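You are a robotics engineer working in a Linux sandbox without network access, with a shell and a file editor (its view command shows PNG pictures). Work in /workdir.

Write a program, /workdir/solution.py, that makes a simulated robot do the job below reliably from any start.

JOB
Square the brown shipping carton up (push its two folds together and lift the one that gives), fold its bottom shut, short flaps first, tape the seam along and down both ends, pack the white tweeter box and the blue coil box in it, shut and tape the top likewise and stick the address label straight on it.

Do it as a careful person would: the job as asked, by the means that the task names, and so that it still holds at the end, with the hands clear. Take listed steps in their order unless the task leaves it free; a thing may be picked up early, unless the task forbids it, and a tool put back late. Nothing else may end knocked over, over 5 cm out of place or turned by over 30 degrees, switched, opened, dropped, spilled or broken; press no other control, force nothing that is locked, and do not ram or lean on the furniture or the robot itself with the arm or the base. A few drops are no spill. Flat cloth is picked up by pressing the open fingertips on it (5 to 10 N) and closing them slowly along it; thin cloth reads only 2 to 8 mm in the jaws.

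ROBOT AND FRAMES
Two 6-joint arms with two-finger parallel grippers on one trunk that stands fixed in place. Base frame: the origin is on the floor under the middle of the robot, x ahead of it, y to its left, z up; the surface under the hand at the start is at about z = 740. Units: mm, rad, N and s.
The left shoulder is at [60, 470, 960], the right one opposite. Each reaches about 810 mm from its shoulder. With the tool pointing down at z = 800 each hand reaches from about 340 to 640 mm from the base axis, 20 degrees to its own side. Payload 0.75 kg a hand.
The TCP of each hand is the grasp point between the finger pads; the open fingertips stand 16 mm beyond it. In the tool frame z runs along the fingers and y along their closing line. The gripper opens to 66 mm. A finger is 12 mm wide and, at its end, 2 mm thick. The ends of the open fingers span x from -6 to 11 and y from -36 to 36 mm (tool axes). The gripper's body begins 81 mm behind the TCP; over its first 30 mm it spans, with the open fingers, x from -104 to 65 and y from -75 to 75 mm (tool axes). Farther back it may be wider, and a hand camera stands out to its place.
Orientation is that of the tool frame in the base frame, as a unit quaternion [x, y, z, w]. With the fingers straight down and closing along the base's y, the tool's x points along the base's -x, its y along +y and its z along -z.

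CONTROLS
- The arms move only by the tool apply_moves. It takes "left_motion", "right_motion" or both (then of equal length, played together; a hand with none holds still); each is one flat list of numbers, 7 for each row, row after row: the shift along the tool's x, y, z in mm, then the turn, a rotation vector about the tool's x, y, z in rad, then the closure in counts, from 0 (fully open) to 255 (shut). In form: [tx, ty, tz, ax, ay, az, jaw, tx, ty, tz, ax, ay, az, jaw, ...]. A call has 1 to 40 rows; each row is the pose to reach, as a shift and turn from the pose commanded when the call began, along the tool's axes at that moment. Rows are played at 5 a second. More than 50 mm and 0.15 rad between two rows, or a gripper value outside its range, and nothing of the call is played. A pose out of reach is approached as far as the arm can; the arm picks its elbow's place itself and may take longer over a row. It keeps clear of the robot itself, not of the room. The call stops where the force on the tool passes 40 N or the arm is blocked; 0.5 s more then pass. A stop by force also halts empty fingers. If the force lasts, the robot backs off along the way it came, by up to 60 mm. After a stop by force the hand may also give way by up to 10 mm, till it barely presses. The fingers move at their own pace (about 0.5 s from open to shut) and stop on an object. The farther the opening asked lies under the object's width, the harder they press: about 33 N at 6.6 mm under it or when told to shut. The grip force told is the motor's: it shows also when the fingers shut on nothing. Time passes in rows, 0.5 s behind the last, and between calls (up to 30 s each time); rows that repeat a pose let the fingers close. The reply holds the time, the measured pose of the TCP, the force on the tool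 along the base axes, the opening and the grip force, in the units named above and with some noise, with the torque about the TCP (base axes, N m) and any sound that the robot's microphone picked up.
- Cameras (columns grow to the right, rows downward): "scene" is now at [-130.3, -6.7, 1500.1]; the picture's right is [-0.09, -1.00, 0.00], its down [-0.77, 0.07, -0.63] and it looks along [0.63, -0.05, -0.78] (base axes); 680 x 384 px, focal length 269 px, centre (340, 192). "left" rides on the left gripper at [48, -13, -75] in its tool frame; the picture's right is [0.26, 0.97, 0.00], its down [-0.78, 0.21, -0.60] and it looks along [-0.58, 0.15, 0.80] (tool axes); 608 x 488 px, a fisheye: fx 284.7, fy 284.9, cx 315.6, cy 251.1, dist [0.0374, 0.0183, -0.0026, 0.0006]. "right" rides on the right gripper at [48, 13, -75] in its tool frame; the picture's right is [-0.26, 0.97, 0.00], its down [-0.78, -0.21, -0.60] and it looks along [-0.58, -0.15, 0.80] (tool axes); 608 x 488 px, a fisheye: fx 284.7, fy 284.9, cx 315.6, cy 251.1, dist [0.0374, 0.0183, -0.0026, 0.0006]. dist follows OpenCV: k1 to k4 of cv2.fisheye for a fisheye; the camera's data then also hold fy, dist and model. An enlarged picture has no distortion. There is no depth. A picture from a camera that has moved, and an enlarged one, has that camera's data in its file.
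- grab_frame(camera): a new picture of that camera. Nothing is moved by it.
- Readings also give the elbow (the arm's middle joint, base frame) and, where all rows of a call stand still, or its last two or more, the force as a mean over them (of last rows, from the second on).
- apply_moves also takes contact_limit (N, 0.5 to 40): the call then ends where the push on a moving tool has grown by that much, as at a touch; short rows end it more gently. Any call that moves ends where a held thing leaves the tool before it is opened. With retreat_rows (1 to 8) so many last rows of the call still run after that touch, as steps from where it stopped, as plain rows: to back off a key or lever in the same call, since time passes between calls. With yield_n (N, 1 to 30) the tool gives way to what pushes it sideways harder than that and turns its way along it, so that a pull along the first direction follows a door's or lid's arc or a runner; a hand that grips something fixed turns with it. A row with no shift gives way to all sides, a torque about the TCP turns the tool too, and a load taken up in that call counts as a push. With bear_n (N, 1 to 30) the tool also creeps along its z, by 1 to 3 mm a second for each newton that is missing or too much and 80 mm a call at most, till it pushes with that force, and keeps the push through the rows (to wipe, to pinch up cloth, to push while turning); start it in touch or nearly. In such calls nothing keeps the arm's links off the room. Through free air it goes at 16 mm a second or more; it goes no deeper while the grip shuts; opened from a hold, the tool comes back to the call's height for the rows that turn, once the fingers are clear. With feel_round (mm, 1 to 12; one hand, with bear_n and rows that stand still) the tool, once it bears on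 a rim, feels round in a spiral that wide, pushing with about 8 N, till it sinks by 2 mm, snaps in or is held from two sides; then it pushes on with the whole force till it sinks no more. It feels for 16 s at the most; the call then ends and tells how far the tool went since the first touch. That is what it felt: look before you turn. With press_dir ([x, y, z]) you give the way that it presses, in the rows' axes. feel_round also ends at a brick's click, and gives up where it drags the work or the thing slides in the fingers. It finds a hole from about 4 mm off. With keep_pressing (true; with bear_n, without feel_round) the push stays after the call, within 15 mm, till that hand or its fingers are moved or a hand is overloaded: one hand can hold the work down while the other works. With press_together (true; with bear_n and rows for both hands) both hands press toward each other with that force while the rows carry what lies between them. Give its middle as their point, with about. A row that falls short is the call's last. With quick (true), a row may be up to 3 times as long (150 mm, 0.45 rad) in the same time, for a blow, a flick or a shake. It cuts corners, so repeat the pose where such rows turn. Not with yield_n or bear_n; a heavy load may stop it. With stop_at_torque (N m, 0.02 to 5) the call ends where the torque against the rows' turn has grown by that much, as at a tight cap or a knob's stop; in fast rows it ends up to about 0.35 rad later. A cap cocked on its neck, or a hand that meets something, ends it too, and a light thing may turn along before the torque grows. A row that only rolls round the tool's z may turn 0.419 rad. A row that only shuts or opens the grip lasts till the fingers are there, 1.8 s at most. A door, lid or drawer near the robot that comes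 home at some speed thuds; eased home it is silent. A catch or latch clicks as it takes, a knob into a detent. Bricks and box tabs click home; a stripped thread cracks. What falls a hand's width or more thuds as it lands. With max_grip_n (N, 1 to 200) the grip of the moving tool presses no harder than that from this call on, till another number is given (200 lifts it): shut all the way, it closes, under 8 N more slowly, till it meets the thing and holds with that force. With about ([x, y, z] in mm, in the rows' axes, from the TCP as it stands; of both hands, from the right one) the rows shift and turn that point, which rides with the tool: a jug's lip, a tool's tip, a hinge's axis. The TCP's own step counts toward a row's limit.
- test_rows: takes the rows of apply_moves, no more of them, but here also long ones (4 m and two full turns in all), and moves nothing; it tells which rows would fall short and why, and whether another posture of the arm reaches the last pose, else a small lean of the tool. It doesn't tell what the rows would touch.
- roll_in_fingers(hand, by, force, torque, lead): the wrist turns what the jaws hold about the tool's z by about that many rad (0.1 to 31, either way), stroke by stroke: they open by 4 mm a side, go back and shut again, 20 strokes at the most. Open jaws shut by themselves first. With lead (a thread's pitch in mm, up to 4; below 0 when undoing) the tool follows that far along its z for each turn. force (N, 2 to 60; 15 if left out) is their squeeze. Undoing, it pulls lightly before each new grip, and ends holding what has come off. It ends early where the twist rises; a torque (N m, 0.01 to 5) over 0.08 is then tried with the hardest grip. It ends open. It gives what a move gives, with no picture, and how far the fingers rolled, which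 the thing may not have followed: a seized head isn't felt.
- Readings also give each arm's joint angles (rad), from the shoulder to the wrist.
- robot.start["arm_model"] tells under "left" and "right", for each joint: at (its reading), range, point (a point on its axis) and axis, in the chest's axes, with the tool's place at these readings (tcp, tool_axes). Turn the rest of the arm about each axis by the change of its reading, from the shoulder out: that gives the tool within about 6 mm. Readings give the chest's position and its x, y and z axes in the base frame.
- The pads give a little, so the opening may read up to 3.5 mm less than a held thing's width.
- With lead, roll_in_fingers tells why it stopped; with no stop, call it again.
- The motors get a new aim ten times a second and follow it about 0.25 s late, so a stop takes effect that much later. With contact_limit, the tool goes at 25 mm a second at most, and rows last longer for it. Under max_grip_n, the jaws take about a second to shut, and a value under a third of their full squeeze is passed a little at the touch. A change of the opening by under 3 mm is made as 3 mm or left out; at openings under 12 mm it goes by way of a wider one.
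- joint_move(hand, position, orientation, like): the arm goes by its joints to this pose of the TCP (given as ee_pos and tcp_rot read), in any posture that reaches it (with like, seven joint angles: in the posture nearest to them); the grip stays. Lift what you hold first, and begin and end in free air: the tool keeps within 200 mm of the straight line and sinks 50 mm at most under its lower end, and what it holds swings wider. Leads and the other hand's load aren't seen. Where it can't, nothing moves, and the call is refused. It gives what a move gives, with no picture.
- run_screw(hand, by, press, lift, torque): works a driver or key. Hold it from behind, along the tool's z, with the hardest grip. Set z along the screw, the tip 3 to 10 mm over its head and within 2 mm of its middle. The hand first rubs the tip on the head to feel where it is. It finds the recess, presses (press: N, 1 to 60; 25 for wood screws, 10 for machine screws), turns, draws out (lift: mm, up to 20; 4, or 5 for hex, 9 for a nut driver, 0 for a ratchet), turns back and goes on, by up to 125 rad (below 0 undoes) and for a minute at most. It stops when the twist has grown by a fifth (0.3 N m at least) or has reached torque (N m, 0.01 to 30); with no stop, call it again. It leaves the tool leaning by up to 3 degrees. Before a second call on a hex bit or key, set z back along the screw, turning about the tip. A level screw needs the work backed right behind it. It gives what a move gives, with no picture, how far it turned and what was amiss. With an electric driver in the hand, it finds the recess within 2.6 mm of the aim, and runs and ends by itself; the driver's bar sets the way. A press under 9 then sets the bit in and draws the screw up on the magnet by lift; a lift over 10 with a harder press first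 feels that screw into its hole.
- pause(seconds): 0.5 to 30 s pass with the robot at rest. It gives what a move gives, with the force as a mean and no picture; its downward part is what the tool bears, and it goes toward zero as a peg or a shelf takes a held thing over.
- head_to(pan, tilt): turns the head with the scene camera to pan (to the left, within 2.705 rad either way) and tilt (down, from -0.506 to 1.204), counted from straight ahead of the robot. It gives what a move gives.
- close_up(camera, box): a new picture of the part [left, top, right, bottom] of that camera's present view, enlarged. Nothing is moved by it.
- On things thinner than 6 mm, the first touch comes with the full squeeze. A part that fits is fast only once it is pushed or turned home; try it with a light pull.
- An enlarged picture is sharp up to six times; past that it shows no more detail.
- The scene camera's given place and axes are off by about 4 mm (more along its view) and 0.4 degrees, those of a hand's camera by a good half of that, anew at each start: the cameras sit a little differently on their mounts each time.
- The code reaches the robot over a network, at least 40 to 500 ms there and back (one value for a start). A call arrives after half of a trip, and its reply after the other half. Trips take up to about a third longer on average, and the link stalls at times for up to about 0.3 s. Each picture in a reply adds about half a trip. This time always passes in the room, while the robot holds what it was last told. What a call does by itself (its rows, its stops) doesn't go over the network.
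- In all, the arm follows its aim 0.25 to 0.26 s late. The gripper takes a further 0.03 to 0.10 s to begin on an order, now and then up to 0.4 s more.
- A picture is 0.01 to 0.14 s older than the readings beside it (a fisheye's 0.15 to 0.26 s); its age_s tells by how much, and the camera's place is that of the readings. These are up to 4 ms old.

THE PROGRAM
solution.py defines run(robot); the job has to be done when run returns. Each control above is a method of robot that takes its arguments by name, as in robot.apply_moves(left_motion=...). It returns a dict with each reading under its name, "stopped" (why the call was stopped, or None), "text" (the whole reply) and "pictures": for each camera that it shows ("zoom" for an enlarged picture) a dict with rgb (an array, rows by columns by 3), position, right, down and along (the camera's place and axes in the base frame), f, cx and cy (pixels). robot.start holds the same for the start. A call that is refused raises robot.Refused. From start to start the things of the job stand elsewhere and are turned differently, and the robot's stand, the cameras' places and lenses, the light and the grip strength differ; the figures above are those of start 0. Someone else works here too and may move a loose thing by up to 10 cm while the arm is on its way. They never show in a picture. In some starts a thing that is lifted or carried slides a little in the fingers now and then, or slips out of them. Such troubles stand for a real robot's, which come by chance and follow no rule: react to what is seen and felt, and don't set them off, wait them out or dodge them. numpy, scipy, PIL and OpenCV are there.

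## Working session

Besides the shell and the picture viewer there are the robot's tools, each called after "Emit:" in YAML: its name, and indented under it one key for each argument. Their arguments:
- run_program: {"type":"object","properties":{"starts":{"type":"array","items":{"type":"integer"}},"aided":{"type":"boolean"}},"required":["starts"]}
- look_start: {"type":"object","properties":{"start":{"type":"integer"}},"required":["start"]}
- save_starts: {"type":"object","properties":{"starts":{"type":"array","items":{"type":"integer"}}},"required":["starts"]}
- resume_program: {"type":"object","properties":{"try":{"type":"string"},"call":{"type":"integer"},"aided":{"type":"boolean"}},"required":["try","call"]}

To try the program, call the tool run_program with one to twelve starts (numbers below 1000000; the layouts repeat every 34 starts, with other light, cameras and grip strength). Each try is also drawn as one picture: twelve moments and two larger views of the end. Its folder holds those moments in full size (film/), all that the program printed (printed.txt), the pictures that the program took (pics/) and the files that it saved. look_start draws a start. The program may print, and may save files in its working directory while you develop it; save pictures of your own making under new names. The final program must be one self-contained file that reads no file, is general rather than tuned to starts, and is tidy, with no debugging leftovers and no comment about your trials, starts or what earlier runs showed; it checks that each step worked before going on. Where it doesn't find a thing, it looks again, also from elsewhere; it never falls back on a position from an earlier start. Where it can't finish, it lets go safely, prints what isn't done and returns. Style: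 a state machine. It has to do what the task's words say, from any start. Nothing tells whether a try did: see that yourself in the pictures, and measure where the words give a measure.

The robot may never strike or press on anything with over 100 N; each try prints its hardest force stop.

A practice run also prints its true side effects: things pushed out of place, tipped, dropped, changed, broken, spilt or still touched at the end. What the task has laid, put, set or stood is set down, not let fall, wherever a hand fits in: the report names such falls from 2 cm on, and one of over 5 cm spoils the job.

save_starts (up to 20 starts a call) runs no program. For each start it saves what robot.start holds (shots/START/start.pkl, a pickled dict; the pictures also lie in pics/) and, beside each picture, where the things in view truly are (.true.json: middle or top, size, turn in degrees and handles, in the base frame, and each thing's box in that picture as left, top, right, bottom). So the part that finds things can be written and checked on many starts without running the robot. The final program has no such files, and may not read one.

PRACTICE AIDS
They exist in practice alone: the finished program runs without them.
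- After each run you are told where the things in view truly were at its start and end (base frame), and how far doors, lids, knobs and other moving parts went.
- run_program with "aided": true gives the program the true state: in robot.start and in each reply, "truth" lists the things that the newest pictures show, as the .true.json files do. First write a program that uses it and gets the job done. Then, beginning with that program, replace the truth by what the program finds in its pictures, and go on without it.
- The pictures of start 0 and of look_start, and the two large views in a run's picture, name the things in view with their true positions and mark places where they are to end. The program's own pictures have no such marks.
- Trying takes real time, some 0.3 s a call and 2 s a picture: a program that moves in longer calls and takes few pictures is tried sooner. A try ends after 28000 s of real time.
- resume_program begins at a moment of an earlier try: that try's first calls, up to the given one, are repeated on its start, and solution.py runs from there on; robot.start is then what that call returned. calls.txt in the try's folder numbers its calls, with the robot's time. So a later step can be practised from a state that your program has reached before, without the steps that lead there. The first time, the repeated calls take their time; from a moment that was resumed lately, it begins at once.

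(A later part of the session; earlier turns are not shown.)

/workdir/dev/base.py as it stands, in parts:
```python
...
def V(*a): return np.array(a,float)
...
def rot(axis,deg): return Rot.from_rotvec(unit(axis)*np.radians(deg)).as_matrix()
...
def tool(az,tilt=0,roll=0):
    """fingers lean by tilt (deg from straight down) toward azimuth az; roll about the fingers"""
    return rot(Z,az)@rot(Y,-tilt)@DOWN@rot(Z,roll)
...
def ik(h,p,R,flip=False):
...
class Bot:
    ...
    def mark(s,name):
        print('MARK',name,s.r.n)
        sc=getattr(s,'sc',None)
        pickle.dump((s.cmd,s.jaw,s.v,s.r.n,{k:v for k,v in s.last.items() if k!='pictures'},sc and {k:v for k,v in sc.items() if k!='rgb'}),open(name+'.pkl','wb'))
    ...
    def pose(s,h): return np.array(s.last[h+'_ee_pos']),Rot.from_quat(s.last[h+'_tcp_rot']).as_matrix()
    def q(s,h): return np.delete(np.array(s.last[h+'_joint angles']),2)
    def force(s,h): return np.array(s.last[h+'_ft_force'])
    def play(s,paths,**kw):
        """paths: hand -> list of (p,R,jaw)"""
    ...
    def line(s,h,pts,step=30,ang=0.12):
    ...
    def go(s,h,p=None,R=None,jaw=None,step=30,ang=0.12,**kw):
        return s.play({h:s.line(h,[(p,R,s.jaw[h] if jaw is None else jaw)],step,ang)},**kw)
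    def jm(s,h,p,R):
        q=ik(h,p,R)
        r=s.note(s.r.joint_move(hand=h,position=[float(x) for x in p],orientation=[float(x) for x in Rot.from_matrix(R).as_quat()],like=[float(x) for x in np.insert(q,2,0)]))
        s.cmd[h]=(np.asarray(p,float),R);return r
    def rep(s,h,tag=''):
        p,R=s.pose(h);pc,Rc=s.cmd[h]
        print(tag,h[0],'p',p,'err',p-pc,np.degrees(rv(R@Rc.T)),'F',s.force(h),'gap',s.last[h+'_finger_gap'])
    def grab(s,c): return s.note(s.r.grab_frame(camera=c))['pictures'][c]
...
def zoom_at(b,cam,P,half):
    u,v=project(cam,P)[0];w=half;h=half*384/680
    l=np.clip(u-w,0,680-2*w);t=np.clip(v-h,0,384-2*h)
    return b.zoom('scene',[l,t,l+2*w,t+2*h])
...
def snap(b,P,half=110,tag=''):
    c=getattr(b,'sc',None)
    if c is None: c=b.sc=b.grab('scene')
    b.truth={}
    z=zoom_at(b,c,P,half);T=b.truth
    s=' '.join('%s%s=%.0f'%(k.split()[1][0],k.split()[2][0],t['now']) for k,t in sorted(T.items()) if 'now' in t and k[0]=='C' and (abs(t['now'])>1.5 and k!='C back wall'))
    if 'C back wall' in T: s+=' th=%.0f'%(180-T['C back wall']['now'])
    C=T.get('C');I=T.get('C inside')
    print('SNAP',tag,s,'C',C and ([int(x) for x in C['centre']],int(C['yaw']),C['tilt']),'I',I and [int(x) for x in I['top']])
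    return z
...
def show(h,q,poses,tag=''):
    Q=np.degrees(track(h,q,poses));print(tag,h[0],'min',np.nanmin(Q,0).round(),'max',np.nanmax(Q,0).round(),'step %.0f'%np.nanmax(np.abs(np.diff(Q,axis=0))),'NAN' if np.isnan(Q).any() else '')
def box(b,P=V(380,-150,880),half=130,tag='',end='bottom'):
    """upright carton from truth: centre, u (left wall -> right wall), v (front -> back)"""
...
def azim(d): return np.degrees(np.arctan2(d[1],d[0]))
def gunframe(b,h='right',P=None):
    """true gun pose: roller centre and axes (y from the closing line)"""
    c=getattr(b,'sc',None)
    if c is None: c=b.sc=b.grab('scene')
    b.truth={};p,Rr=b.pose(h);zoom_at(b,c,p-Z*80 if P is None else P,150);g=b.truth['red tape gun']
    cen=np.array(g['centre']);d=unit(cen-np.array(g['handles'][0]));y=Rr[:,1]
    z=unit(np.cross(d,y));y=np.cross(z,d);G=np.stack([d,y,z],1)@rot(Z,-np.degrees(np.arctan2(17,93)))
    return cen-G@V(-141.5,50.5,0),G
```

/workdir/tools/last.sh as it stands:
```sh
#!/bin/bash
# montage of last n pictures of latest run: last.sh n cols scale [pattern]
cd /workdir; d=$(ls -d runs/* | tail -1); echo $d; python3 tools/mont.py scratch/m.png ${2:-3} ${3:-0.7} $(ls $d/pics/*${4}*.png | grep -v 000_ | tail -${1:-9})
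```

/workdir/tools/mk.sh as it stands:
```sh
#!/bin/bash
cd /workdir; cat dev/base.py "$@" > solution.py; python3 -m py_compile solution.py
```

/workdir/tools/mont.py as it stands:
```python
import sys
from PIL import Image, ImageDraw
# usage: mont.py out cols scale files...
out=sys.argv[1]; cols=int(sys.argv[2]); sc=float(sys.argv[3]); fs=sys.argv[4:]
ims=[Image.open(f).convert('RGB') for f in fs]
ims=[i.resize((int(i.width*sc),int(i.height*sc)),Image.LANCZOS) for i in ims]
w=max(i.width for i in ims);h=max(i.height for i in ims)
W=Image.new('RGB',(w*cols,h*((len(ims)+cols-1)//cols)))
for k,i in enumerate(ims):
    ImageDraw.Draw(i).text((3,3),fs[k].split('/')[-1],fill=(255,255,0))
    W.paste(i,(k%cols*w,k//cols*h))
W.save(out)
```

Emit:
resume_program:
  try: "033_start27"
  call: 163
  aided: true

```text
start 27: the program crashed; ended at 585 s after 3 calls; force stops 0; side effects: ship carton back bottom is still touched; ship carton front bottom is still touched; picture: runs/035_start27/film.png
truly, at the start (base frame, mm): brown shipping carton middle [383.0, -249.0, 742.0], turned -73.0 degrees; white tweeter box middle [339.0, 22.0, 769.0], turned 93.0 degrees; brown shipping carton inside top [340.0, -262.0, 818.0], turned -73.0 degrees; blue coil box middle [330.0, 111.0, 765.0], turned 97.0 degrees; address label middle [507.0, 14.0, 815.0], turned -123.0 degrees; orange parts tray middle [335.0, 66.0, 746.0], turned 95.0 degrees; label feeder middle [529.0, -1.0, 777.0], turned -123.0 degrees; brown shipping carton back wall middle [427.0, -392.0, 751.0], turned to 178.0 degrees (shut 90.0, open 0.0); brown shipping carton back top flap middle [512.0, -365.0, 751.0], turned to 0.0 degrees (shut 90.0, open 0.0); brown shipping carton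 back bottom flap middle [343.0, -418.0, 751.0], turned to 0.0 degrees (shut 90.0, open 0.0); brown shipping carton left top flap middle [453.0, -190.0, 748.0], turned to 0.0 degrees (shut 90.0, open 0.0); brown shipping carton left wall middle [372.0, -215.0, 748.0], turned to 2.0 degrees (shut 90.0, open 0.0); brown shipping carton front top flap middle [467.0, -222.0, 742.0], turned to 0.0 degrees (shut 90.0, open 0.0); brown shipping carton front bottom flap middle [298.0, -275.0, 742.0], turned to 0.0 degrees (shut 90.0, open 0.0); red tape gun middle [460.0, -595.0, 769.0], turned 10.0 degrees; brown shipping carton left bottom flap middle [291.0, -241.0, 748.0], turned to 0.0 degrees (shut 90.0, open 0.0)
truly, at the end (base frame, mm): brown shipping carton middle [283.0, -197.0, 866.0], turned -104.0 degrees; white tweeter box middle [335.0, 41.0, 769.0], turned 77.0 degrees; brown shipping carton inside top [357.0, -216.0, 911.0], turned -104.0 degrees; blue coil box middle [330.0, 111.0, 765.0], turned 97.0 degrees; address label middle [507.0, 14.0, 815.0], turned -123.0 degrees; brown shipping carton left bottom flap middle [373.0, -147.0, 911.0], turned to 92.6 degrees (shut 90.0, open 0.0); brown shipping carton left wall middle [384.0, -111.0, 866.0], turned to 87.4 degrees (shut 90.0, open 0.0); brown shipping carton front bottom flap middle [320.0, -206.0, 917.0], turned to 90.4 degrees (shut 90.0, open 0.0); brown shipping carton back bottom flap middle [393.0, -232.0, 917.0], turned to 89.9 degrees (shut 90.0, open 0.0); brown shipping carton right bottom flap middle [339.0, -291.0, 908.0], turned to 97.8 degrees (shut 90.0, open 0.0); brown shipping carton back wall middle [430.0, -241.0, 866.0], turned to 92.6 degrees (shut 90.0, open 0.0); brown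 shipping carton left top flap middle [384.0, -111.0, 781.0], turned to -0.0 degrees (shut 90.0, open 0.0); brown shipping carton right wall middle [328.0, -328.0, 866.0], turned to 87.4 degrees (shut 90.0, open 0.0); brown shipping carton front top flap middle [280.0, -196.0, 778.0], turned to -3.6 degrees (shut 90.0, open 0.0); brown shipping carton right top flap middle [328.0, -327.0, 782.0], turned to 0.0 degrees (shut 90.0, open 0.0); label feeder middle [529.0, -1.0, 777.0], turned -123.0 degrees
truly, parts that move: brown shipping carton back wall turns from 90 (shut) to 0 (open) degrees: 178 at the start, 92.6 to 178 on the way, 92.6 at the end; brown shipping carton back top flap turns from 90 (shut) to 0 (open) degrees: 0 at the start, 0 to 0 on the way, 0 at the end; brown shipping carton back bottom flap turns from 90 (shut) to 0 (open) degrees: 0 at the start, 0 to 89.9 on the way, 89.9 at the end; brown shipping carton left top flap turns from 90 (shut) to 0 (open) degrees: 0 at the start, 0 to 0 on the way, -0 at the end; brown shipping carton left wall turns from 90 (shut) to 0 (open) degrees: 2 at the start, 2 to 87.4 on the way, 87.4 at the end; brown shipping carton front top flap turns from 90 (shut) to 0 (open) degrees: 0 at the start, -3.6 to 0 on the way, -3.6 at the end; brown shipping carton front bottom flap turns from 90 (shut) to 0 (open) degrees: 0 at the start, 0 to 90.4 on the way, 90.4 at the end; brown shipping carton left bottom flap turns from 90 (shut) to 0 (open) degrees: 0 at the start, 0 to 92.6 on the way, 92.6 at the end
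['C', 'white tweeter box', 'C inside', 'blue coil box', 'address label', 'C left bottom flap', 'C left wall', 'C front bottom flap', 'C back bottom flap', 'C right bottom flap', 'C back wall', 'C left top flap', 'C right wall', 'C front top flap', 'C right top flap', 'label feeder']
['C', 'white tweeter box', 'C inside', 'blue coil box', 'address label', 'C left bottom flap', 'C left wall', 'C front bottom flap', 'C back bottom flap', 'C right bottom flap', 'C back wall', 'C left top flap', 'C right wall', 'C front top flap', 'C right top flap', 'label feeder']
Traceback (most recent call last):
  File "solution.py", line 190, in run
    b.head(-0.55,0.75);b.sc=b.grab('scene');print(list(b.truth));zoom_at(b,b.sc,V(450,-600,770),120);print(list(b.truth));g=b.truth['red tape gun'];print(g)
                                                                                                                            ~~~~~~~^^^^^^^^^^^^^^^^
KeyError: 'red tape gun'
```

```bash
cd /workdir && python3 - <<'E'
s=open('dev/base.py').read()
s=s.replace("""    c=getattr(b,'sc',None)
    if c is None: c=b.sc=b.grab('scene')
    b.truth={};p,Rr=b.pose(h);zoom_at(b,c,p-Z*80 if P is None else P,150);g=b.truth['red tape gun']""","""    b.truth={};p,Rr=b.pose(h);b.grab(h)
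    if 'red tape gun' not in b.truth: print('no gun',list(b.truth));return None,None
    g=b.truth['red tape gun']""")
open('dev/base.py','w').write(s)
E
cat > dev/e22.py <<'E'
def run(robot):
    b=Bot(robot,'033_start27/held');L,R='left','right'
    yaw=10;x=rot(Z,yaw)@X;h=V(371,-628,769)
    Rg=tool(yaw,0,0)
    b.go(R,V(*b.cmd[R][0][:2],1100))
    b.jm(R,h+Z*250,Rg)
    b.play({R:b.line(R,[(h+Z*60,Rg,0),(h+Z*3,Rg,0)],step=20)});b.rep(R)
    b.play({R:[(h+Z*3,Rg,255)]*5});b.rep(R)
    o=h+x*235
    b.play({R:b.line(R,[(o-x*235*np.cos(a)+Z*235*np.sin(a),Rg) for a in np.radians([15,30,45,55,62])]+[(o-x*110+Z*320,Rg)],step=15)});b.rep(R)
    b.mark('gun')
    snap(b,b.pose(R)[0]-Z*80,120);print(len(b.truth),'red tape gun' in b.truth)
    O,G=gunframe(b)
    if O is not None: p,Rr=b.pose(R);print(O,G.round(2),Rr.T@(O-p),(Rr.T@G).round(2))
E
tools/mk.sh dev/e22.py
```

```text
(no output)
```

Emit:
resume_program:
  try: "033_start27"
  call: 163
  aided: true

```text
start 27: the program ran to its end; ended at 599 s after 7 calls; force stops 0; side effects: ship carton back bottom is still touched; ship carton front bottom is still touched; ship gun is still touched; picture: runs/036_start27/film.png
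truly, at the start (base frame, mm): brown shipping carton middle [383.0, -249.0, 742.0], turned -73.0 degrees; white tweeter box middle [339.0, 22.0, 769.0], turned 93.0 degrees; brown shipping carton inside top [340.0, -262.0, 818.0], turned -73.0 degrees; blue coil box middle [330.0, 111.0, 765.0], turned 97.0 degrees; address label middle [507.0, 14.0, 815.0], turned -123.0 degrees; orange parts tray middle [335.0, 66.0, 746.0], turned 95.0 degrees; label feeder middle [529.0, -1.0, 777.0], turned -123.0 degrees; brown shipping carton back wall middle [427.0, -392.0, 751.0], turned to 178.0 degrees (shut 90.0, open 0.0); brown shipping carton back top flap middle [512.0, -365.0, 751.0], turned to 0.0 degrees (shut 90.0, open 0.0); brown shipping carton back bottom flap middle [343.0, -418.0, 751.0], turned to 0.0 degrees (shut 90.0, open 0.0); brown shipping carton left top flap middle [453.0, -190.0, 748.0], turned to 0.0 degrees (shut 90.0, open 0.0); brown shipping carton left wall middle [372.0, -215.0, 748.0], turned to 2.0 degrees (shut 90.0, open 0.0); brown shipping carton front top flap middle [467.0, -222.0, 742.0], turned to 0.0 degrees (shut 90.0, open 0.0); brown shipping carton front bottom flap middle [298.0, -275.0, 742.0], turned to 0.0 degrees (shut 90.0, open 0.0); red tape gun middle [460.0, -595.0, 769.0], turned 10.0 degrees; brown shipping carton left bottom flap middle [291.0, -241.0, 748.0], turned to 0.0 degrees (shut 90.0, open 0.0)
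truly, at the end (base frame, mm): brown shipping carton middle [283.0, -197.0, 866.0], turned -104.0 degrees; white tweeter box middle [335.0, 41.0, 769.0], turned 77.0 degrees; brown shipping carton inside top [357.0, -216.0, 911.0], turned -104.0 degrees; blue coil box middle [330.0, 111.0, 765.0], turned 97.0 degrees; address label middle [507.0, 14.0, 815.0], turned -123.0 degrees; brown shipping carton left bottom flap middle [373.0, -147.0, 911.0], turned to 92.5 degrees (shut 90.0, open 0.0); brown shipping carton left wall middle [385.0, -111.0, 866.0], turned to 87.4 degrees (shut 90.0, open 0.0); brown shipping carton front bottom flap middle [320.0, -206.0, 917.0], turned to 90.4 degrees (shut 90.0, open 0.0); brown shipping carton back bottom flap middle [393.0, -232.0, 917.0], turned to 89.8 degrees (shut 90.0, open 0.0); red tape gun middle [549.0, -584.0, 996.0], turned 8.0 degrees; brown shipping carton back wall middle [430.0, -241.0, 866.0], turned to 92.6 degrees (shut 90.0, open 0.0); brown shipping carton left top flap middle [385.0, -111.0, 781.0], turned to -0.0 degrees (shut 90.0, open 0.0); brown shipping carton right bottom flap middle [340.0, -291.0, 908.0], turned to 97.7 degrees (shut 90.0, open 0.0); brown shipping carton front top flap middle [281.0, -196.0, 778.0], turned to -3.8 degrees (shut 90.0, open 0.0); brown shipping carton back top flap middle [429.0, -241.0, 778.0], turned to 2.4 degrees (shut 90.0, open 0.0); brown shipping carton right wall middle [329.0, -328.0, 866.0], turned to 87.4 degrees (shut 90.0, open 0.0)
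truly, parts that move: brown shipping carton back wall turns from 90 (shut) to 0 (open) degrees: 178 at the start, 92.6 to 178 on the way, 92.6 at the end; brown shipping carton back top flap turns from 90 (shut) to 0 (open) degrees: 0 at the start, 0 to 2.4 on the way, 2.4 at the end; brown shipping carton back bottom flap turns from 90 (shut) to 0 (open) degrees: 0 at the start, 0 to 89.9 on the way, 89.8 at the end; brown shipping carton left top flap turns from 90 (shut) to 0 (open) degrees: 0 at the start, 0 to 0 on the way, -0 at the end; brown shipping carton left wall turns from 90 (shut) to 0 (open) degrees: 2 at the start, 2 to 87.4 on the way, 87.4 at the end; brown shipping carton front top flap turns from 90 (shut) to 0 (open) degrees: 0 at the start, -3.8 to 0 on the way, -3.8 at the end; brown shipping carton front bottom flap turns from 90 (shut) to 0 (open) degrees: 0 at the start, 0 to 90.4 on the way, 90.4 at the end; brown shipping carton left bottom flap turns from 90 (shut) to 0 (open) degrees: 0 at the start, 0 to 92.6 on the way, 92.5 at the end
 r p [ 371.6 -627.5  773.4] err [0.6 0.5 1.4] [0.2 0.2 0.1] F [ 5.1 -2.8  5.1] gap 66.0
 r p [ 370.4 -627.3  771.8] err [-0.6  0.7 -0.2] [0.2 0.1 0.1] F [-1.2  1.7  6. ] gap 22.8
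 r p [ 492.5 -607.5 1077.8] err [ -1.6  -1.2 -11.2] [ 0.3  1.6 -0.1] F [-24.6   7.3 -17.1] gap 21.8
MARK gun 168
SNAP  bb=90 fb=90 ft=-4 lb=92 lw=87 rb=98 th=87 C ([283, -197, 866], -104, 90) I [357, -216, 911]
16 True
[ 642.4 -623.   885. ] [[ 0.6 -0.1  0.8]
 [ 0.1  1.   0.1]
 [-0.8 -0.   0.6]] [-150.2  -43.   188.3] [[-0.6 -0.  -0.8]
 [-0.   1.   0. ]
 [ 0.8  0.  -0.6]]
```

```bash
cd /workdir && tools/last.sh 2 2 1
```

```text
runs/036_start27
```

View /workdir/scratch/m.png

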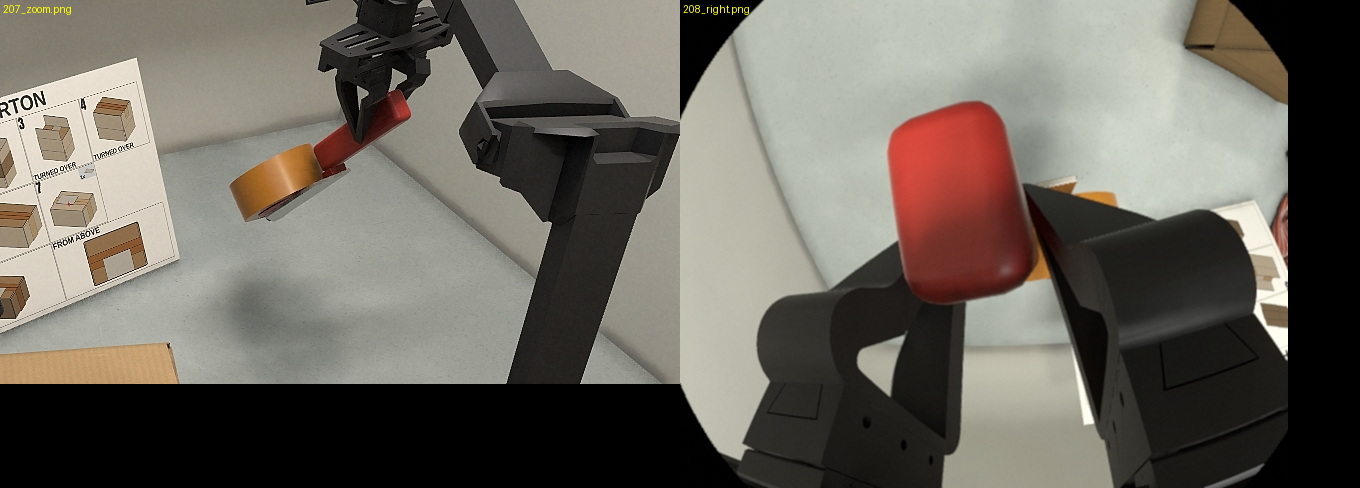

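```bash
cd /workdir
cat >> dev/base.py <<'E'
def gunR(s,lean):
    l=np.radians(lean);x=-(np.cos(l)*Z+np.sin(l)*s);y=-s*np.cos(l)+Z*np.sin(l)
    return np.stack([x,y,np.cross(x,y)],1)
E
cat > dev/e23.py <<'E'
def run(robot):
    b=Bot(robot,'036_start27/gun');L,R='left','right'
    c=V(357,-219.5,919);u=rot(Z,-104)@X;s=-u
    O,G=gunframe(b);p,Rr=b.pose(R);T=[Rr.T@(O-p),Rr.T@G]
    def tp(O,G): Rt=G@T[1].T;return (O-Rt@T[0],Rt,255)
    def P(a,z,lean): return tp(c+s*a+Z*z,gunR(s,lean))
    def look(tag):
        O,G=gunframe(b)
        if O is None: return
        p,Rr=b.pose(R);print(tag,'roller',V((O-c)@s,(O-c)@np.cross(Z,s),O[2]-c[2]),'lean %.0f side %.0f'%(-np.degrees(np.arcsin(G[:,0]@s)),np.degrees(np.arcsin(G[2,2]))),'inhand',Rr.T@(O-p),'F',b.force(R),[(k,t) for k,t in b.truth.items() if 'tape' in k and 'gun' not in k] or '')
        return O,G
    G0=np.stack([-Z,rot(Z,8)@Y,rot(Z,8)@X],1)
    path=b.line(R,[tp(V(480,-600,850),rot(rot(Z,8)@Y,-20)@G0)],step=15)
    b.play({R:path})
    az=(azim(u)-98)%-360
    path=[tp(V(480,-600,850)+(c-s*190-Z*50-V(480,-600,850))*k/20,rot(Z,az*k/20)@rot(rot(Z,8)@Y,-20*max(0,1-k/10))@G0) for k in range(1,21)]
    show(R,b.q(R),path);b.play({R:b.line(R,path,ang=0.1)})
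    b.play({R:b.line(R,[P(-150,-50,-25)],step=10,ang=0.06)})
    for k in range(2):
        O,G=look('pre');pc,Rc=b.cmd[R];T[:]=[Rc.T@(O-pc),Rc.T@G]
        b.play({R:b.line(R,[P(-150,-50,-25)],step=10,ang=0.06)})
    look('pre');b.v=dict(T=T);b.mark('pre')
    for a,z in ((-126,-50),(-116,-50),(-116,-25),(-116,0),(-112,8),(-100,6),(-70,6),(-40,6)):
        b.play({R:b.line(R,[P(a,z,-25)],step=5)});look((a,z))
    box(b);b.mark('mid');snap(b,c,70)
E
tools/mk.sh dev/e23.py
```

```text
(no output)
```

Emit:
resume_program:
  try: "036_start27"
  call: 168
  aided: true

```text
start 27: the program crashed; ended at 614 s after 7 calls; force stops 0; side effects: ship carton back bottom is still touched; ship carton front bottom is still touched; ship gun is still touched; picture: runs/037_start27/film.png
truly, at the start (base frame, mm): brown shipping carton middle [383.0, -249.0, 742.0], turned -73.0 degrees; white tweeter box middle [339.0, 22.0, 769.0], turned 93.0 degrees; brown shipping carton inside top [340.0, -262.0, 818.0], turned -73.0 degrees; blue coil box middle [330.0, 111.0, 765.0], turned 97.0 degrees; address label middle [507.0, 14.0, 815.0], turned -123.0 degrees; orange parts tray middle [335.0, 66.0, 746.0], turned 95.0 degrees; label feeder middle [529.0, -1.0, 777.0], turned -123.0 degrees; brown shipping carton back wall middle [427.0, -392.0, 751.0], turned to 178.0 degrees (shut 90.0, open 0.0); brown shipping carton back top flap middle [512.0, -365.0, 751.0], turned to 0.0 degrees (shut 90.0, open 0.0); brown shipping carton back bottom flap middle [343.0, -418.0, 751.0], turned to 0.0 degrees (shut 90.0, open 0.0); brown shipping carton left top flap middle [453.0, -190.0, 748.0], turned to 0.0 degrees (shut 90.0, open 0.0); brown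 shipping carton left wall middle [372.0, -215.0, 748.0], turned to 2.0 degrees (shut 90.0, open 0.0); brown shipping carton front top flap middle [467.0, -222.0, 742.0], turned to 0.0 degrees (shut 90.0, open 0.0); brown shipping carton front bottom flap middle [298.0, -275.0, 742.0], turned to 0.0 degrees (shut 90.0, open 0.0); red tape gun middle [460.0, -595.0, 769.0], turned 10.0 degrees; brown shipping carton left bottom flap middle [291.0, -241.0, 748.0], turned to 0.0 degrees (shut 90.0, open 0.0)
truly, at the end (base frame, mm): brown shipping carton middle [283.0, -197.0, 866.0], turned -104.0 degrees; white tweeter box middle [335.0, 41.0, 769.0], turned 77.0 degrees; brown shipping carton inside top [357.0, -216.0, 911.0], turned -104.0 degrees; blue coil box middle [330.0, 111.0, 765.0], turned 97.0 degrees; address label middle [507.0, 14.0, 815.0], turned -123.0 degrees; brown shipping carton left bottom flap middle [374.0, -147.0, 911.0], turned to 92.5 degrees (shut 90.0, open 0.0); brown shipping carton left wall middle [385.0, -111.0, 866.0], turned to 87.4 degrees (shut 90.0, open 0.0); brown shipping carton front bottom flap middle [320.0, -206.0, 917.0], turned to 90.4 degrees (shut 90.0, open 0.0); brown shipping carton back bottom flap middle [393.0, -232.0, 917.0], turned to 89.7 degrees (shut 90.0, open 0.0); red tape gun middle [295.0, -467.0, 977.0], turned 78.0 degrees; brown shipping carton back wall middle [430.0, -241.0, 866.0], turned to 92.6 degrees (shut 90.0, open 0.0); brown shipping carton left top flap middle [385.0, -111.0, 781.0], turned to -0.0 degrees (shut 90.0, open 0.0); brown shipping carton right bottom flap middle [340.0, -291.0, 908.0], turned to 97.7 degrees (shut 90.0, open 0.0); brown shipping carton front top flap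 middle [281.0, -196.0, 778.0], turned to -3.8 degrees (shut 90.0, open 0.0); brown shipping carton right wall middle [329.0, -327.0, 866.0], turned to 87.4 degrees (shut 90.0, open 0.0); brown shipping carton right top flap middle [329.0, -327.0, 782.0], turned to 0.0 degrees (shut 90.0, open 0.0)
truly, parts that move: brown shipping carton back wall turns from 90 (shut) to 0 (open) degrees: 178 at the start, 92.6 to 178 on the way, 92.6 at the end; brown shipping carton back top flap turns from 90 (shut) to 0 (open) degrees: 0 at the start, 0 to 2.5 on the way, 2.5 at the end; brown shipping carton back bottom flap turns from 90 (shut) to 0 (open) degrees: 0 at the start, 0 to 89.9 on the way, 89.7 at the end; brown shipping carton left top flap turns from 90 (shut) to 0 (open) degrees: 0 at the start, 0 to 0 on the way, -0 at the end; brown shipping carton left wall turns from 90 (shut) to 0 (open) degrees: 2 at the start, 2 to 87.4 on the way, 87.4 at the end; brown shipping carton front top flap turns from 90 (shut) to 0 (open) degrees: 0 at the start, -3.8 to 0 on the way, -3.8 at the end; brown shipping carton front bottom flap turns from 90 (shut) to 0 (open) degrees: 0 at the start, 0 to 90.4 on the way, 90.4 at the end; brown shipping carton left bottom flap turns from 90 (shut) to 0 (open) degrees: 0 at the start, 0 to 92.6 on the way, 92.5 at the end
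 r min [-26. -43.  62. -29.  58. -12.] max [ 30.  19. 125.  39. 123. 226.] step 27 
WARN r min [-26. -43.  62. -29.  58. -19.] max [ 30.  19. 125.  39. 123. 226.] step 14 
WARN r min [-30. -52. 126. -25.  58. 165.] max [ 25. -45. 137.  32.  68. 223.] step 10 
pre roller [-191.1   -2.   -69.1] lean -19 side 1 inhand [-160.   -23.1  187.4] F [0.1 2.2 0.3] 
WARN r min [-26. -62. 138. -25.  56. 173.] max [ 28. -54. 139.  28.  63. 255.] step 17 
pre roller [-148.3    2.4  -47.6] lean -26 side 1 inhand [-154.2  -21.   189.1] F [ 4.4 -8.3  5.2] 
Traceback (most recent call last):
  File "solution.py", line 211, in run
    b.play({R:b.line(R,[P(-150,-50,-25)],step=10,ang=0.06)})
    ~~~~~~^^^^^^^^^^^^^^^^^^^^^^^^^^^^^^^^^^^^^^^^^^^^^^^^^^
  File "solution.py", line 71, in play
    if np.isnan(Q).any() or (Q<LO).any() or (Q>HI).any(): show(h,s.q(h),v,'WARN')
                                                          ~~~~^^^^^^^^^^^^^^^^^^^
  File "solution.py", line 163, in show
    Q=np.degrees(track(h,q,poses));print(tag,h[0],'min',np.nanmin(Q,0).round(),'max',np.nanmax(Q,0).round(),'step %.0f'%np.nanmax(np.abs(np.diff(Q,axis=0))),'NAN' if np.isnan(Q).any() else '')
                                                                                                                        ~~~~~~~~~^^^^^^^^^^^^^^^^^^^^^^^^^^^
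ValueError: zero-size array to reduction operation fmax which has no identity
```

```bash
cd /workdir && tools/last.sh 2 2 1
```

```text
runs/037_start27
```

View /workdir/scratch/m.png

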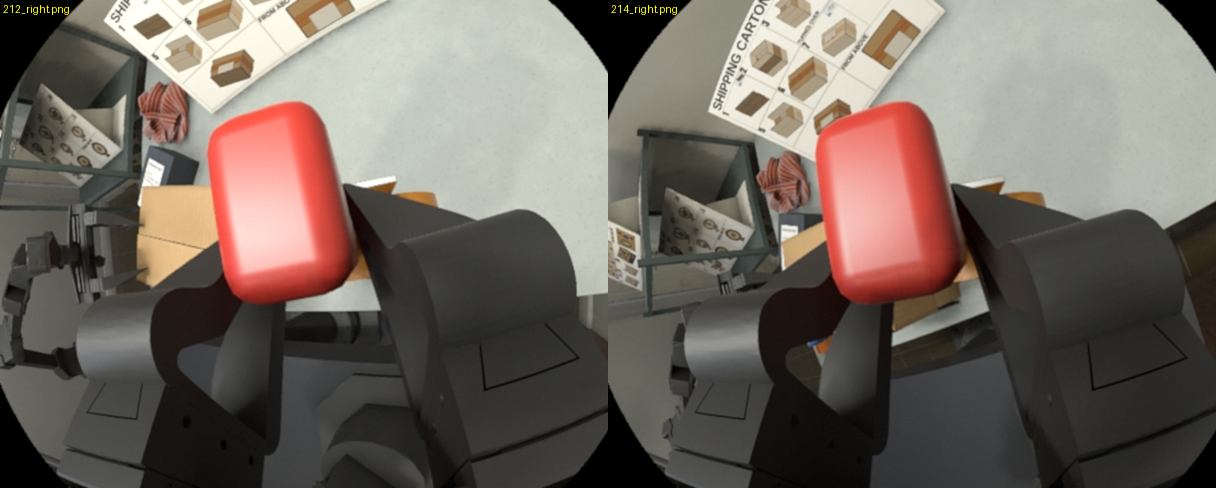

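```bash
cd /workdir && sed -i 's/az=(azim(u)-98)%-360/az=(azim(u)-98)%360/' dev/e23.py && sed -i "s/Q=np.degrees(track(h,q,poses));print/Q=np.degrees(track(h,q,poses+poses[-1:]));print/" dev/base.py && tools/mk.sh dev/e23.py
```

```text
(no output)
```

Emit:
resume_program:
  try: "036_start27"
  call: 168
  aided: true

```text
start 27: the program ran to its end; ended at 629 s after 27 calls; force stops 0; side effects: ship carton back bottom is still touched; ship carton front bottom is still touched; ship gun is still touched; picture: runs/038_start27/film.png
truly, at the start (base frame, mm): brown shipping carton middle [383.0, -249.0, 742.0], turned -73.0 degrees; white tweeter box middle [339.0, 22.0, 769.0], turned 93.0 degrees; brown shipping carton inside top [340.0, -262.0, 818.0], turned -73.0 degrees; blue coil box middle [330.0, 111.0, 765.0], turned 97.0 degrees; address label middle [507.0, 14.0, 815.0], turned -123.0 degrees; orange parts tray middle [335.0, 66.0, 746.0], turned 95.0 degrees; label feeder middle [529.0, -1.0, 777.0], turned -123.0 degrees; brown shipping carton back wall middle [427.0, -392.0, 751.0], turned to 178.0 degrees (shut 90.0, open 0.0); brown shipping carton back top flap middle [512.0, -365.0, 751.0], turned to 0.0 degrees (shut 90.0, open 0.0); brown shipping carton back bottom flap middle [343.0, -418.0, 751.0], turned to 0.0 degrees (shut 90.0, open 0.0); brown shipping carton left top flap middle [453.0, -190.0, 748.0], turned to 0.0 degrees (shut 90.0, open 0.0); brown shipping carton left wall middle [372.0, -215.0, 748.0], turned to 2.0 degrees (shut 90.0, open 0.0); brown shipping carton front top flap middle [467.0, -222.0, 742.0], turned to 0.0 degrees (shut 90.0, open 0.0); brown shipping carton front bottom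 flap middle [298.0, -275.0, 742.0], turned to 0.0 degrees (shut 90.0, open 0.0); red tape gun middle [460.0, -595.0, 769.0], turned 10.0 degrees; brown shipping carton left bottom flap middle [291.0, -241.0, 748.0], turned to 0.0 degrees (shut 90.0, open 0.0)
truly, at the end (base frame, mm): brown shipping carton middle [292.0, -196.0, 866.0], turned -102.0 degrees; white tweeter box middle [335.0, 41.0, 769.0], turned 77.0 degrees; brown shipping carton inside top [367.0, -212.0, 911.0], turned -102.0 degrees; blue coil box middle [330.0, 111.0, 765.0], turned 97.0 degrees; address label middle [507.0, 14.0, 815.0], turned -123.0 degrees; brown shipping carton left bottom flap middle [380.0, -142.0, 912.0], turned to 92.3 degrees (shut 90.0, open 0.0); brown shipping carton left wall middle [389.0, -105.0, 866.0], turned to 87.4 degrees (shut 90.0, open 0.0); brown shipping carton front bottom flap middle [329.0, -204.0, 917.0], turned to 90.4 degrees (shut 90.0, open 0.0); brown shipping carton back bottom flap middle [404.0, -226.0, 917.0], turned to 89.6 degrees (shut 90.0, open 0.0); red tape gun middle [321.0, -383.0, 979.0], turned -144.0 degrees; brown shipping carton back wall middle [441.0, -233.0, 866.0], turned to 92.6 degrees (shut 90.0, open 0.0); brown shipping carton left top flap middle [389.0, -105.0, 781.0], turned to -0.0 degrees (shut 90.0, open 0.0); brown shipping carton right bottom flap middle [353.0, -288.0, 908.0], turned to 97.7 degrees (shut 90.0, open 0.0); brown shipping carton front top flap middle [289.0, -196.0, 778.0], turned to -4.9 degrees (shut 90.0, open 0.0); brown shipping carton right wall middle [344.0, -324.0, 866.0], turned to 87.4 degrees (shut 90.0, open 0.0); brown shipping carton right top flap middle [344.0, -324.0, 781.0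], turned to 0.0 degrees (shut 90.0, open 0.0)
truly, parts that move: brown shipping carton back wall turns from 90 (shut) to 0 (open) degrees: 178 at the start, 92.6 to 178 on the way, 92.6 at the end; brown shipping carton back top flap turns from 90 (shut) to 0 (open) degrees: 0 at the start, 0 to 2.5 on the way, 2.5 at the end; brown shipping carton back bottom flap turns from 90 (shut) to 0 (open) degrees: 0 at the start, 0 to 89.8 on the way, 89.6 at the end; brown shipping carton left top flap turns from 90 (shut) to 0 (open) degrees: 0 at the start, 0 to 0 on the way, -0 at the end; brown shipping carton left wall turns from 90 (shut) to 0 (open) degrees: 2 at the start, 2 to 87.4 on the way, 87.4 at the end; brown shipping carton front top flap turns from 90 (shut) to 0 (open) degrees: 0 at the start, -4.9 to 0 on the way, -4.9 at the end; brown shipping carton front bottom flap turns from 90 (shut) to 0 (open) degrees: 0 at the start, 0 to 90.4 on the way, 90.4 at the end; brown shipping carton left bottom flap turns from 90 (shut) to 0 (open) degrees: 0 at the start, 0 to 92.5 on the way, 92.3 at the end
. 124.  -9. 115. -32.] step 8 
WARN r min [ -30.  -52.  126.  -25.   58. -195.] max [  25.  -45.  137.   32.   68. -137.] step 10 
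pre roller [-178.7    3.3  -67.1] lean -14 side 0 inhand [-148.   -23.2  190.6] F [7.7 0.1 5.7] 
WARN r min [ -48.  -51.  138.   37.   64. -211.] max [ -35.  -47.  140.   49.   72. -200.] step 5 
pre roller [-178.1    0.5  -67.8] lean -14 side -0 inhand [-146.7  -22.8  192.2] F [ 7.3 -2.2  6.3] 
WARN r min [ -58.  -46.  140.   51.   74. -219.] max [ -51.  -41.  142.   58.   80. -213.] step 3 
pre roller [-173.7    1.4  -66.1] lean -15 side 0 inhand [-147.4  -22.9  191.3] F [9.5 0.3 5.2] 
MARK pre 177
WARN r min [ -57.  -44.  142.   58.   75. -218.] max [ -50.  -41.  143.   58.   79. -214.] step 2 
(-126, -50) roller [-150.    -3.1  -73.6] lean -16 side -1 inhand [-144.8  -26.2  193.3] F [ 4.9 -2.7  4.9] 
WARN r min [ -49.  -46.  144.   58.   72. -213.] max [ -47.  -45.  144.   58.   74. -211.] step 1 
(-116, -50) roller [-138.3   -3.1  -74.8] lean -16 side -1 inhand [-145.6  -28.9  192.1] F [-2.9 -2.6  4.2] 
WARN r min [ -47.  -46.  140.   56.   73. -210.] max [ -47.  -46.  143.   57.   75. -206.] step 1 
(-116, -25) roller [-128.9   -0.5  -59.8] lean -16 side -1 inhand [-144.9  -28.3  191.8] F [ -5.9  -4.  -15.4] 
WARN r min [ -47.  -47.  135.   55.   75. -205.] max [ -47.  -46.  139.   56.   78. -202.] step 1 
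(-116, 0) roller [-125.7   -4.6  -41.2] lean -14 side -2 inhand [-143.2  -28.1  193.5] F [ -7.3  -6.1 -15.3] 
WARN r min [ -46.  -47.  133.   55.   77. -201.] max [ -45.  -47.  134.   55.   77. -200.] step 1 
(-112, 8) roller [-126.7   -4.3  -38.9] lean -12 side -1 inhand [-144.3  -22.5  193.6] F [ -6.9  -9.1 -16.9] 
WARN r min [ -43.  -48.  134.   54.   73. -199.] max [ -40.  -47.  134.   54.   76. -196.] step 2 
(-100, 6) roller [-124.8   -7.7  -42.2] lean -10 side -2 inhand [-144.6  -16.3  194.2] F [-1.9 -6.8  4.6] 
WARN r min [ -38.  -50.  134.   48.   63. -195.] max [ -25.  -49.  135.   53.   72. -185.] step 2 
(-70, 6) roller [-119.2  -14.3  -61.8] lean -6 side -3 inhand [-143.4   -4.6  196.8] F [-2.1 -9.9  5.1] 
WARN r min [ -23.  -51.  135.   39.   52. -183.] max [  -9.  -51.  135.   47.   61. -171.] step 3 
(-40, 6) roller [-118.3   -6.7  -82. ] lean 1 side -1 inhand [-151.2   19.3  190.4] F [-1.4 -9.4  5.6] 
BOX  [ 366.5 -214.5  866. ] yaw -102.0 tilt 90 th [87.4] bb=90 fb=90 ft=-5 lb=92 rb=98 
MARK mid 194
SNAP  bb=90 fb=90 ft=-5 lb=92 lw=87 rb=98 rw=87 th=87 C ([292, -196, 866], -102, 90) I [367, -212, 911]
```

```bash
cd /workdir && tools/last.sh 2 2 1 zoom
```

```text
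runs/038_start27
```

View /workdir/scratch/m.png

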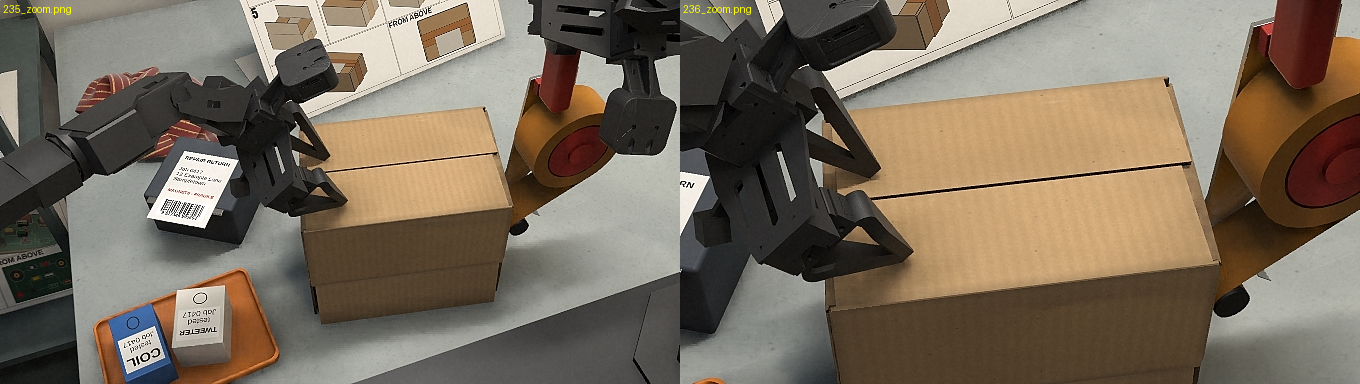

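```bash
cd /workdir
cat > dev/e24.py <<'E'
def run(robot):
    b=Bot(robot,'033_start27/held');L,R='left','right'
    yaw=10;x=rot(Z,yaw)@X;h=V(371,-628,769)
    Rg=tool(yaw,0,180)
    b.go(R,V(*b.cmd[R][0][:2],1100))
    b.jm(R,h+Z*250,Rg)
    b.play({R:b.line(R,[(h+Z*60,Rg,0),(h+Z*3,Rg,0)],step=20)})
    b.play({R:[(h+Z*3,Rg,255)]*5})
    o=h+x*235
    def inh(tag):
        O,G=gunframe(b)
        if O is not None: p,Rr=b.pose(R);print(tag,O,'inhand',Rr.T@(O-p),'pitch %.0f'%np.degrees(np.arcsin((Rr.T@G)[2,0])),b.last['right_grasp_force'])
    b.play({R:b.line(R,[(o-x*235*np.cos(a)+Z*235*np.sin(a),Rg) for a in np.radians([15,30,45,55,62])]+[(o-x*110+Z*260,Rg)],step=15)});inh('up')
    for f in (20,12,8):
        b.play({R:[b.cmd[R]+(255,)]*8},max_grip_n=f);inh(f)
    b.play({R:[b.cmd[R]+(255,)]*5},max_grip_n=200);inh(200)
    b.mark('gun')
    snap(b,b.pose(R)[0]-Z*80,120)
E
tools/mk.sh dev/e24.py
```

```text
(no output)
```

Emit:
resume_program:
  try: "033_start27"
  call: 163
  aided: true

```text
start 27: the program ran to its end; ended at 606 s after 15 calls; force stops 0; side effects: ship carton back bottom is still touched; ship carton front bottom is still touched; ship gun is still touched; picture: runs/039_start27/film.png
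truly, at the start (base frame, mm): brown shipping carton middle [383.0, -249.0, 742.0], turned -73.0 degrees; white tweeter box middle [339.0, 22.0, 769.0], turned 93.0 degrees; brown shipping carton inside top [340.0, -262.0, 818.0], turned -73.0 degrees; blue coil box middle [330.0, 111.0, 765.0], turned 97.0 degrees; address label middle [507.0, 14.0, 815.0], turned -123.0 degrees; orange parts tray middle [335.0, 66.0, 746.0], turned 95.0 degrees; label feeder middle [529.0, -1.0, 777.0], turned -123.0 degrees; brown shipping carton back wall middle [427.0, -392.0, 751.0], turned to 178.0 degrees (shut 90.0, open 0.0); brown shipping carton back top flap middle [512.0, -365.0, 751.0], turned to 0.0 degrees (shut 90.0, open 0.0); brown shipping carton back bottom flap middle [343.0, -418.0, 751.0], turned to 0.0 degrees (shut 90.0, open 0.0); brown shipping carton left top flap middle [453.0, -190.0, 748.0], turned to 0.0 degrees (shut 90.0, open 0.0); brown shipping carton left wall middle [372.0, -215.0, 748.0], turned to 2.0 degrees (shut 90.0, open 0.0); brown shipping carton front top flap middle [467.0, -222.0, 742.0], turned to 0.0 degrees (shut 90.0, open 0.0); brown shipping carton front bottom flap middle [298.0, -275.0, 742.0], turned to 0.0 degrees (shut 90.0, open 0.0); red tape gun middle [460.0, -595.0, 769.0], turned 10.0 degrees; brown shipping carton left bottom flap middle [291.0, -241.0, 748.0], turned to 0.0 degrees (shut 90.0, open 0.0)
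truly, at the end (base frame, mm): brown shipping carton middle [283.0, -197.0, 866.0], turned -104.0 degrees; white tweeter box middle [335.0, 41.0, 769.0], turned 77.0 degrees; brown shipping carton inside top [357.0, -216.0, 911.0], turned -104.0 degrees; blue coil box middle [330.0, 111.0, 765.0], turned 97.0 degrees; address label middle [507.0, 14.0, 815.0], turned -123.0 degrees; brown shipping carton left bottom flap middle [373.0, -147.0, 911.0], turned to 92.5 degrees (shut 90.0, open 0.0); brown shipping carton left wall middle [385.0, -111.0, 866.0], turned to 87.4 degrees (shut 90.0, open 0.0); brown shipping carton front bottom flap middle [320.0, -206.0, 917.0], turned to 90.4 degrees (shut 90.0, open 0.0); brown shipping carton back bottom flap middle [393.0, -232.0, 917.0], turned to 89.8 degrees (shut 90.0, open 0.0); red tape gun middle [497.0, -592.0, 915.0], turned -114.0 degrees; brown shipping carton back wall middle [430.0, -241.0, 866.0], turned to 92.6 degrees (shut 90.0, open 0.0); brown shipping carton left top flap middle [385.0, -111.0, 781.0], turned to -0.0 degrees (shut 90.0, open 0.0); brown shipping carton right bottom flap middle [340.0, -291.0, 908.0], turned to 97.7 degrees (shut 90.0, open 0.0); brown shipping carton front top flap middle [281.0, -196.0, 778.0], turned to -3.8 degrees (shut 90.0, open 0.0); brown shipping carton back top flap middle [429.0, -241.0, 778.0], turned to 2.5 degrees (shut 90.0, open 0.0); brown shipping carton right wall middle [329.0, -328.0, 866.0], turned to 87.4 degrees (shut 90.0, open 0.0)
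truly, parts that move: brown shipping carton back wall turns from 90 (shut) to 0 (open) degrees: 178 at the start, 92.6 to 178 on the way, 92.6 at the end; brown shipping carton back top flap turns from 90 (shut) to 0 (open) degrees: 0 at the start, 0 to 2.5 on the way, 2.5 at the end; brown shipping carton back bottom flap turns from 90 (shut) to 0 (open) degrees: 0 at the start, 0 to 89.9 on the way, 89.8 at the end; brown shipping carton left top flap turns from 90 (shut) to 0 (open) degrees: 0 at the start, 0 to 0 on the way, -0 at the end; brown shipping carton left wall turns from 90 (shut) to 0 (open) degrees: 2 at the start, 2 to 87.4 on the way, 87.4 at the end; brown shipping carton front top flap turns from 90 (shut) to 0 (open) degrees: 0 at the start, -3.8 to 0 on the way, -3.8 at the end; brown shipping carton front bottom flap turns from 90 (shut) to 0 (open) degrees: 0 at the start, 0 to 90.4 on the way, 90.4 at the end; brown shipping carton left bottom flap turns from 90 (shut) to 0 (open) degrees: 0 at the start, 0 to 92.6 on the way, 92.5 at the end
up [ 609.3 -474.9  850.6] inhand [ 145.5 -107.   158.6] pitch 45 32.7
20 [ 539.5 -487.3  809.8] inhand [  74.6 -106.1  205.1] pitch 64 20.2
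12 [ 531.6 -489.5  807.2] inhand [  65.9 -105.2  208.6] pitch 66 13.3
8 [ 478.5 -500.8  796.9] inhand [  11.9 -103.9  220.4] pitch 72 6.4
200 [ 477.3 -499.8  798.1] inhand [   9.8 -104.3  219.7] pitch 72 32.5
MARK gun 177
SNAP  bb=90 bt=2 fb=90 ft=-4 lb=92 lw=87 rb=98 rw=87 th=87 C ([283, -197, 866], -104, 90) I [357, -216, 911]
```

```bash
cd /workdir && tools/last.sh 2 2 1
```

```text
runs/039_start27
```

View /workdir/scratch/m.png

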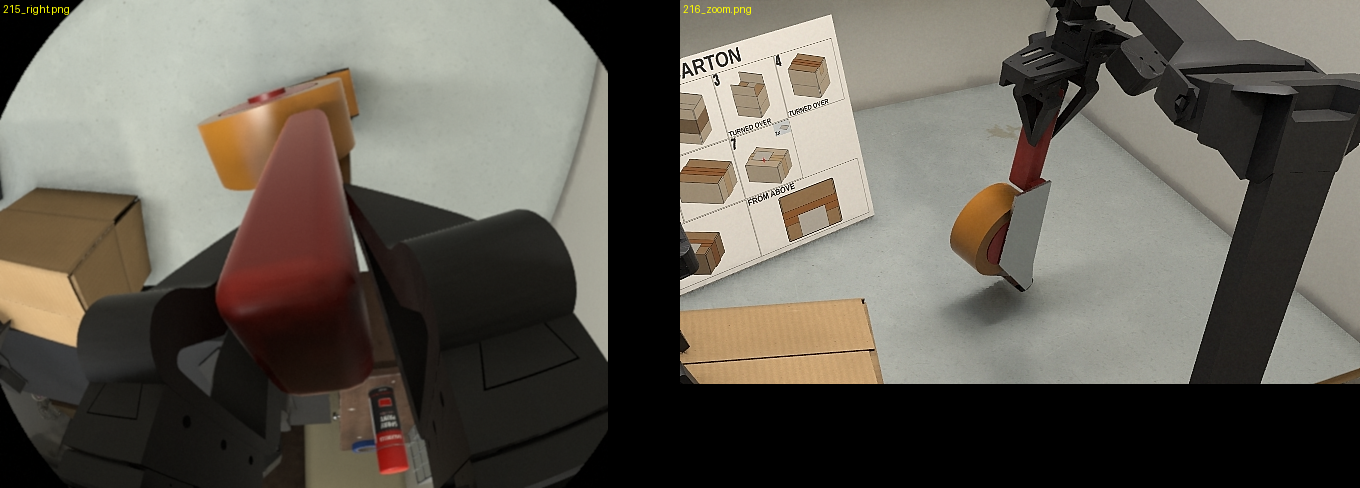

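```bash
cd /workdir && sed -i "s/y=Rr\[:,1\]$/y=-Rr[:,1]/" dev/base.py && grep -n "y=-Rr" dev/base.py && cat > scratch/t.py <<'E'
exec(open('/workdir/dev/base.py').read())
c=V(357,-219.5,919);u=rot(Z,-104)@X;s=-u
T=[V(0,33.5,237),np.stack([Z,-Y,X],1)]
def tp(O,G): Rt=G@T[1].T;return (O-Rt@T[0],Rt,255)
def P(a,z,lean): return tp(c+s*a+Z*z,gunR(s,lean))
for a,z,l in ((-150,-50,-60),(-150,-50,-45),(-150,-50,-30),(-125,10,-45),(-60,12,-20),(0,12,-20),(0,12,0),(100,12,-20),(100,12,0),(125,-50,50)):
    p,R,_=P(a,z,l);print(a,z,l,p,[None if ik('right',p,R,f) is None else np.degrees(ik('right',p,R,f)).round() for f in (0,)])
print(np.degrees(ik('right',V(492,-607,1020),tool(10,0,180))))
E
python3 scratch/t.py
```

```text
185:    cen=np.array(g['centre']);d=unit(cen-np.array(g['handles'][0]));y=-Rr[:,1]
-150 -50 -60 [ 267.  -580.4  958.5] [array([-59.,   7., 123.,  38.,  99., -57.])]
-150 -50 -45 [ 274.4 -550.6 1012.9] [array([-50., -10., 122.,  35.,  97., -41.])]
-150 -50 -30 [ 285.  -508.2 1057.5] [array([-34., -22., 118.,  28.,  95., -20.])]
-125 10 -45 [ 280.5 -526.4 1072.9] [array([-46., -16., 116.,  38., 105., -30.])]
-60 12 -20 [ 315.3 -386.9 1142.2] [array([  4., -21.,  98.,  19.,  96.,  21.])]
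0 12 -20 [ 329.8 -328.7 1142.2] [array([ 17., -17.,  94.,  17.,  92.,  33.])]
0 12 0 [ 348.9 -252.  1168. ] [array([ 37.,   5.,  63.,   0., 112.,  51.])]
100 12 -20 [ 354.  -231.7 1142.2] [array([32., -5., 82., 14., 88., 47.])]
100 12 0 [ 373.1 -155.  1168. ] [array([ 45.,  31.,  23.,   0., 127.,  59.])]
125 -50 50 [ 426.    57.1 1047. ] [None]
[-17.6  18.8  72.1   0.   89.  152.4]
```

```bash
cd /workdir && cat > dev/e25.py <<'E'
def run(robot):
    b=Bot(robot,'039_start27/gun');L,R='left','right'
    c=V(357,-219.5,919);u=rot(Z,-104)@X;s=-u
    O,G=gunframe(b);p,Rr=b.pose(R);T=[Rr.T@(O-p),Rr.T@G];print(T[0])
    def tp(O,G): Rt=G@T[1].T;return (O-Rt@T[0],Rt,255)
    def P(a,z,lean): return tp(c+s*a+Z*z,gunR(s,lean))
    def look(tag):
        O,G=gunframe(b)
        if O is None: return
        p,Rr=b.pose(R);print(tag,'roller',V((O-c)@s,(O-c)@np.cross(Z,s),O[2]-c[2]),'lean %.0f side %.0f'%(-np.degrees(np.arcsin(G[:,0]@s)),np.degrees(np.arcsin(G[2,2]))),'inhand',Rr.T@(O-p),'F',b.force(R),[(k,t) for k,t in b.truth.items() if 'tape' in k and 'gun' not in k] or '')
        return O,G
    b.play({R:b.line(R,[(V(400,-520,1100),tool(10+78,0,180)),(V(330,-470,1100),tool(10+156,0,180)),P(-160,-50,-45)],step=15,ang=0.1)})
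    for k in range(2):
        O,G=look('pre');pc,Rc=b.cmd[R];T[:]=[Rc.T@(O-pc),Rc.T@G]
        b.play({R:b.line(R,[P(-150,-50,-45)],step=10,ang=0.06)})
    look('pre');b.v=dict(T=T);b.mark('pre')
    for a,z,l in ((-126,-50,-45),(-116,-50,-45),(-116,-25,-45),(-116,0,-45),(-112,14,-45),(-100,14,-30),(-70,10,-20),(-40,10,-20)):
        b.play({R:b.line(R,[P(a,z,l)],step=5,ang=0.04)});look((a,z))
    box(b);b.mark('mid');snap(b,c,70)
E
tools/mk.sh dev/e25.py
```

```text
(no output)
```

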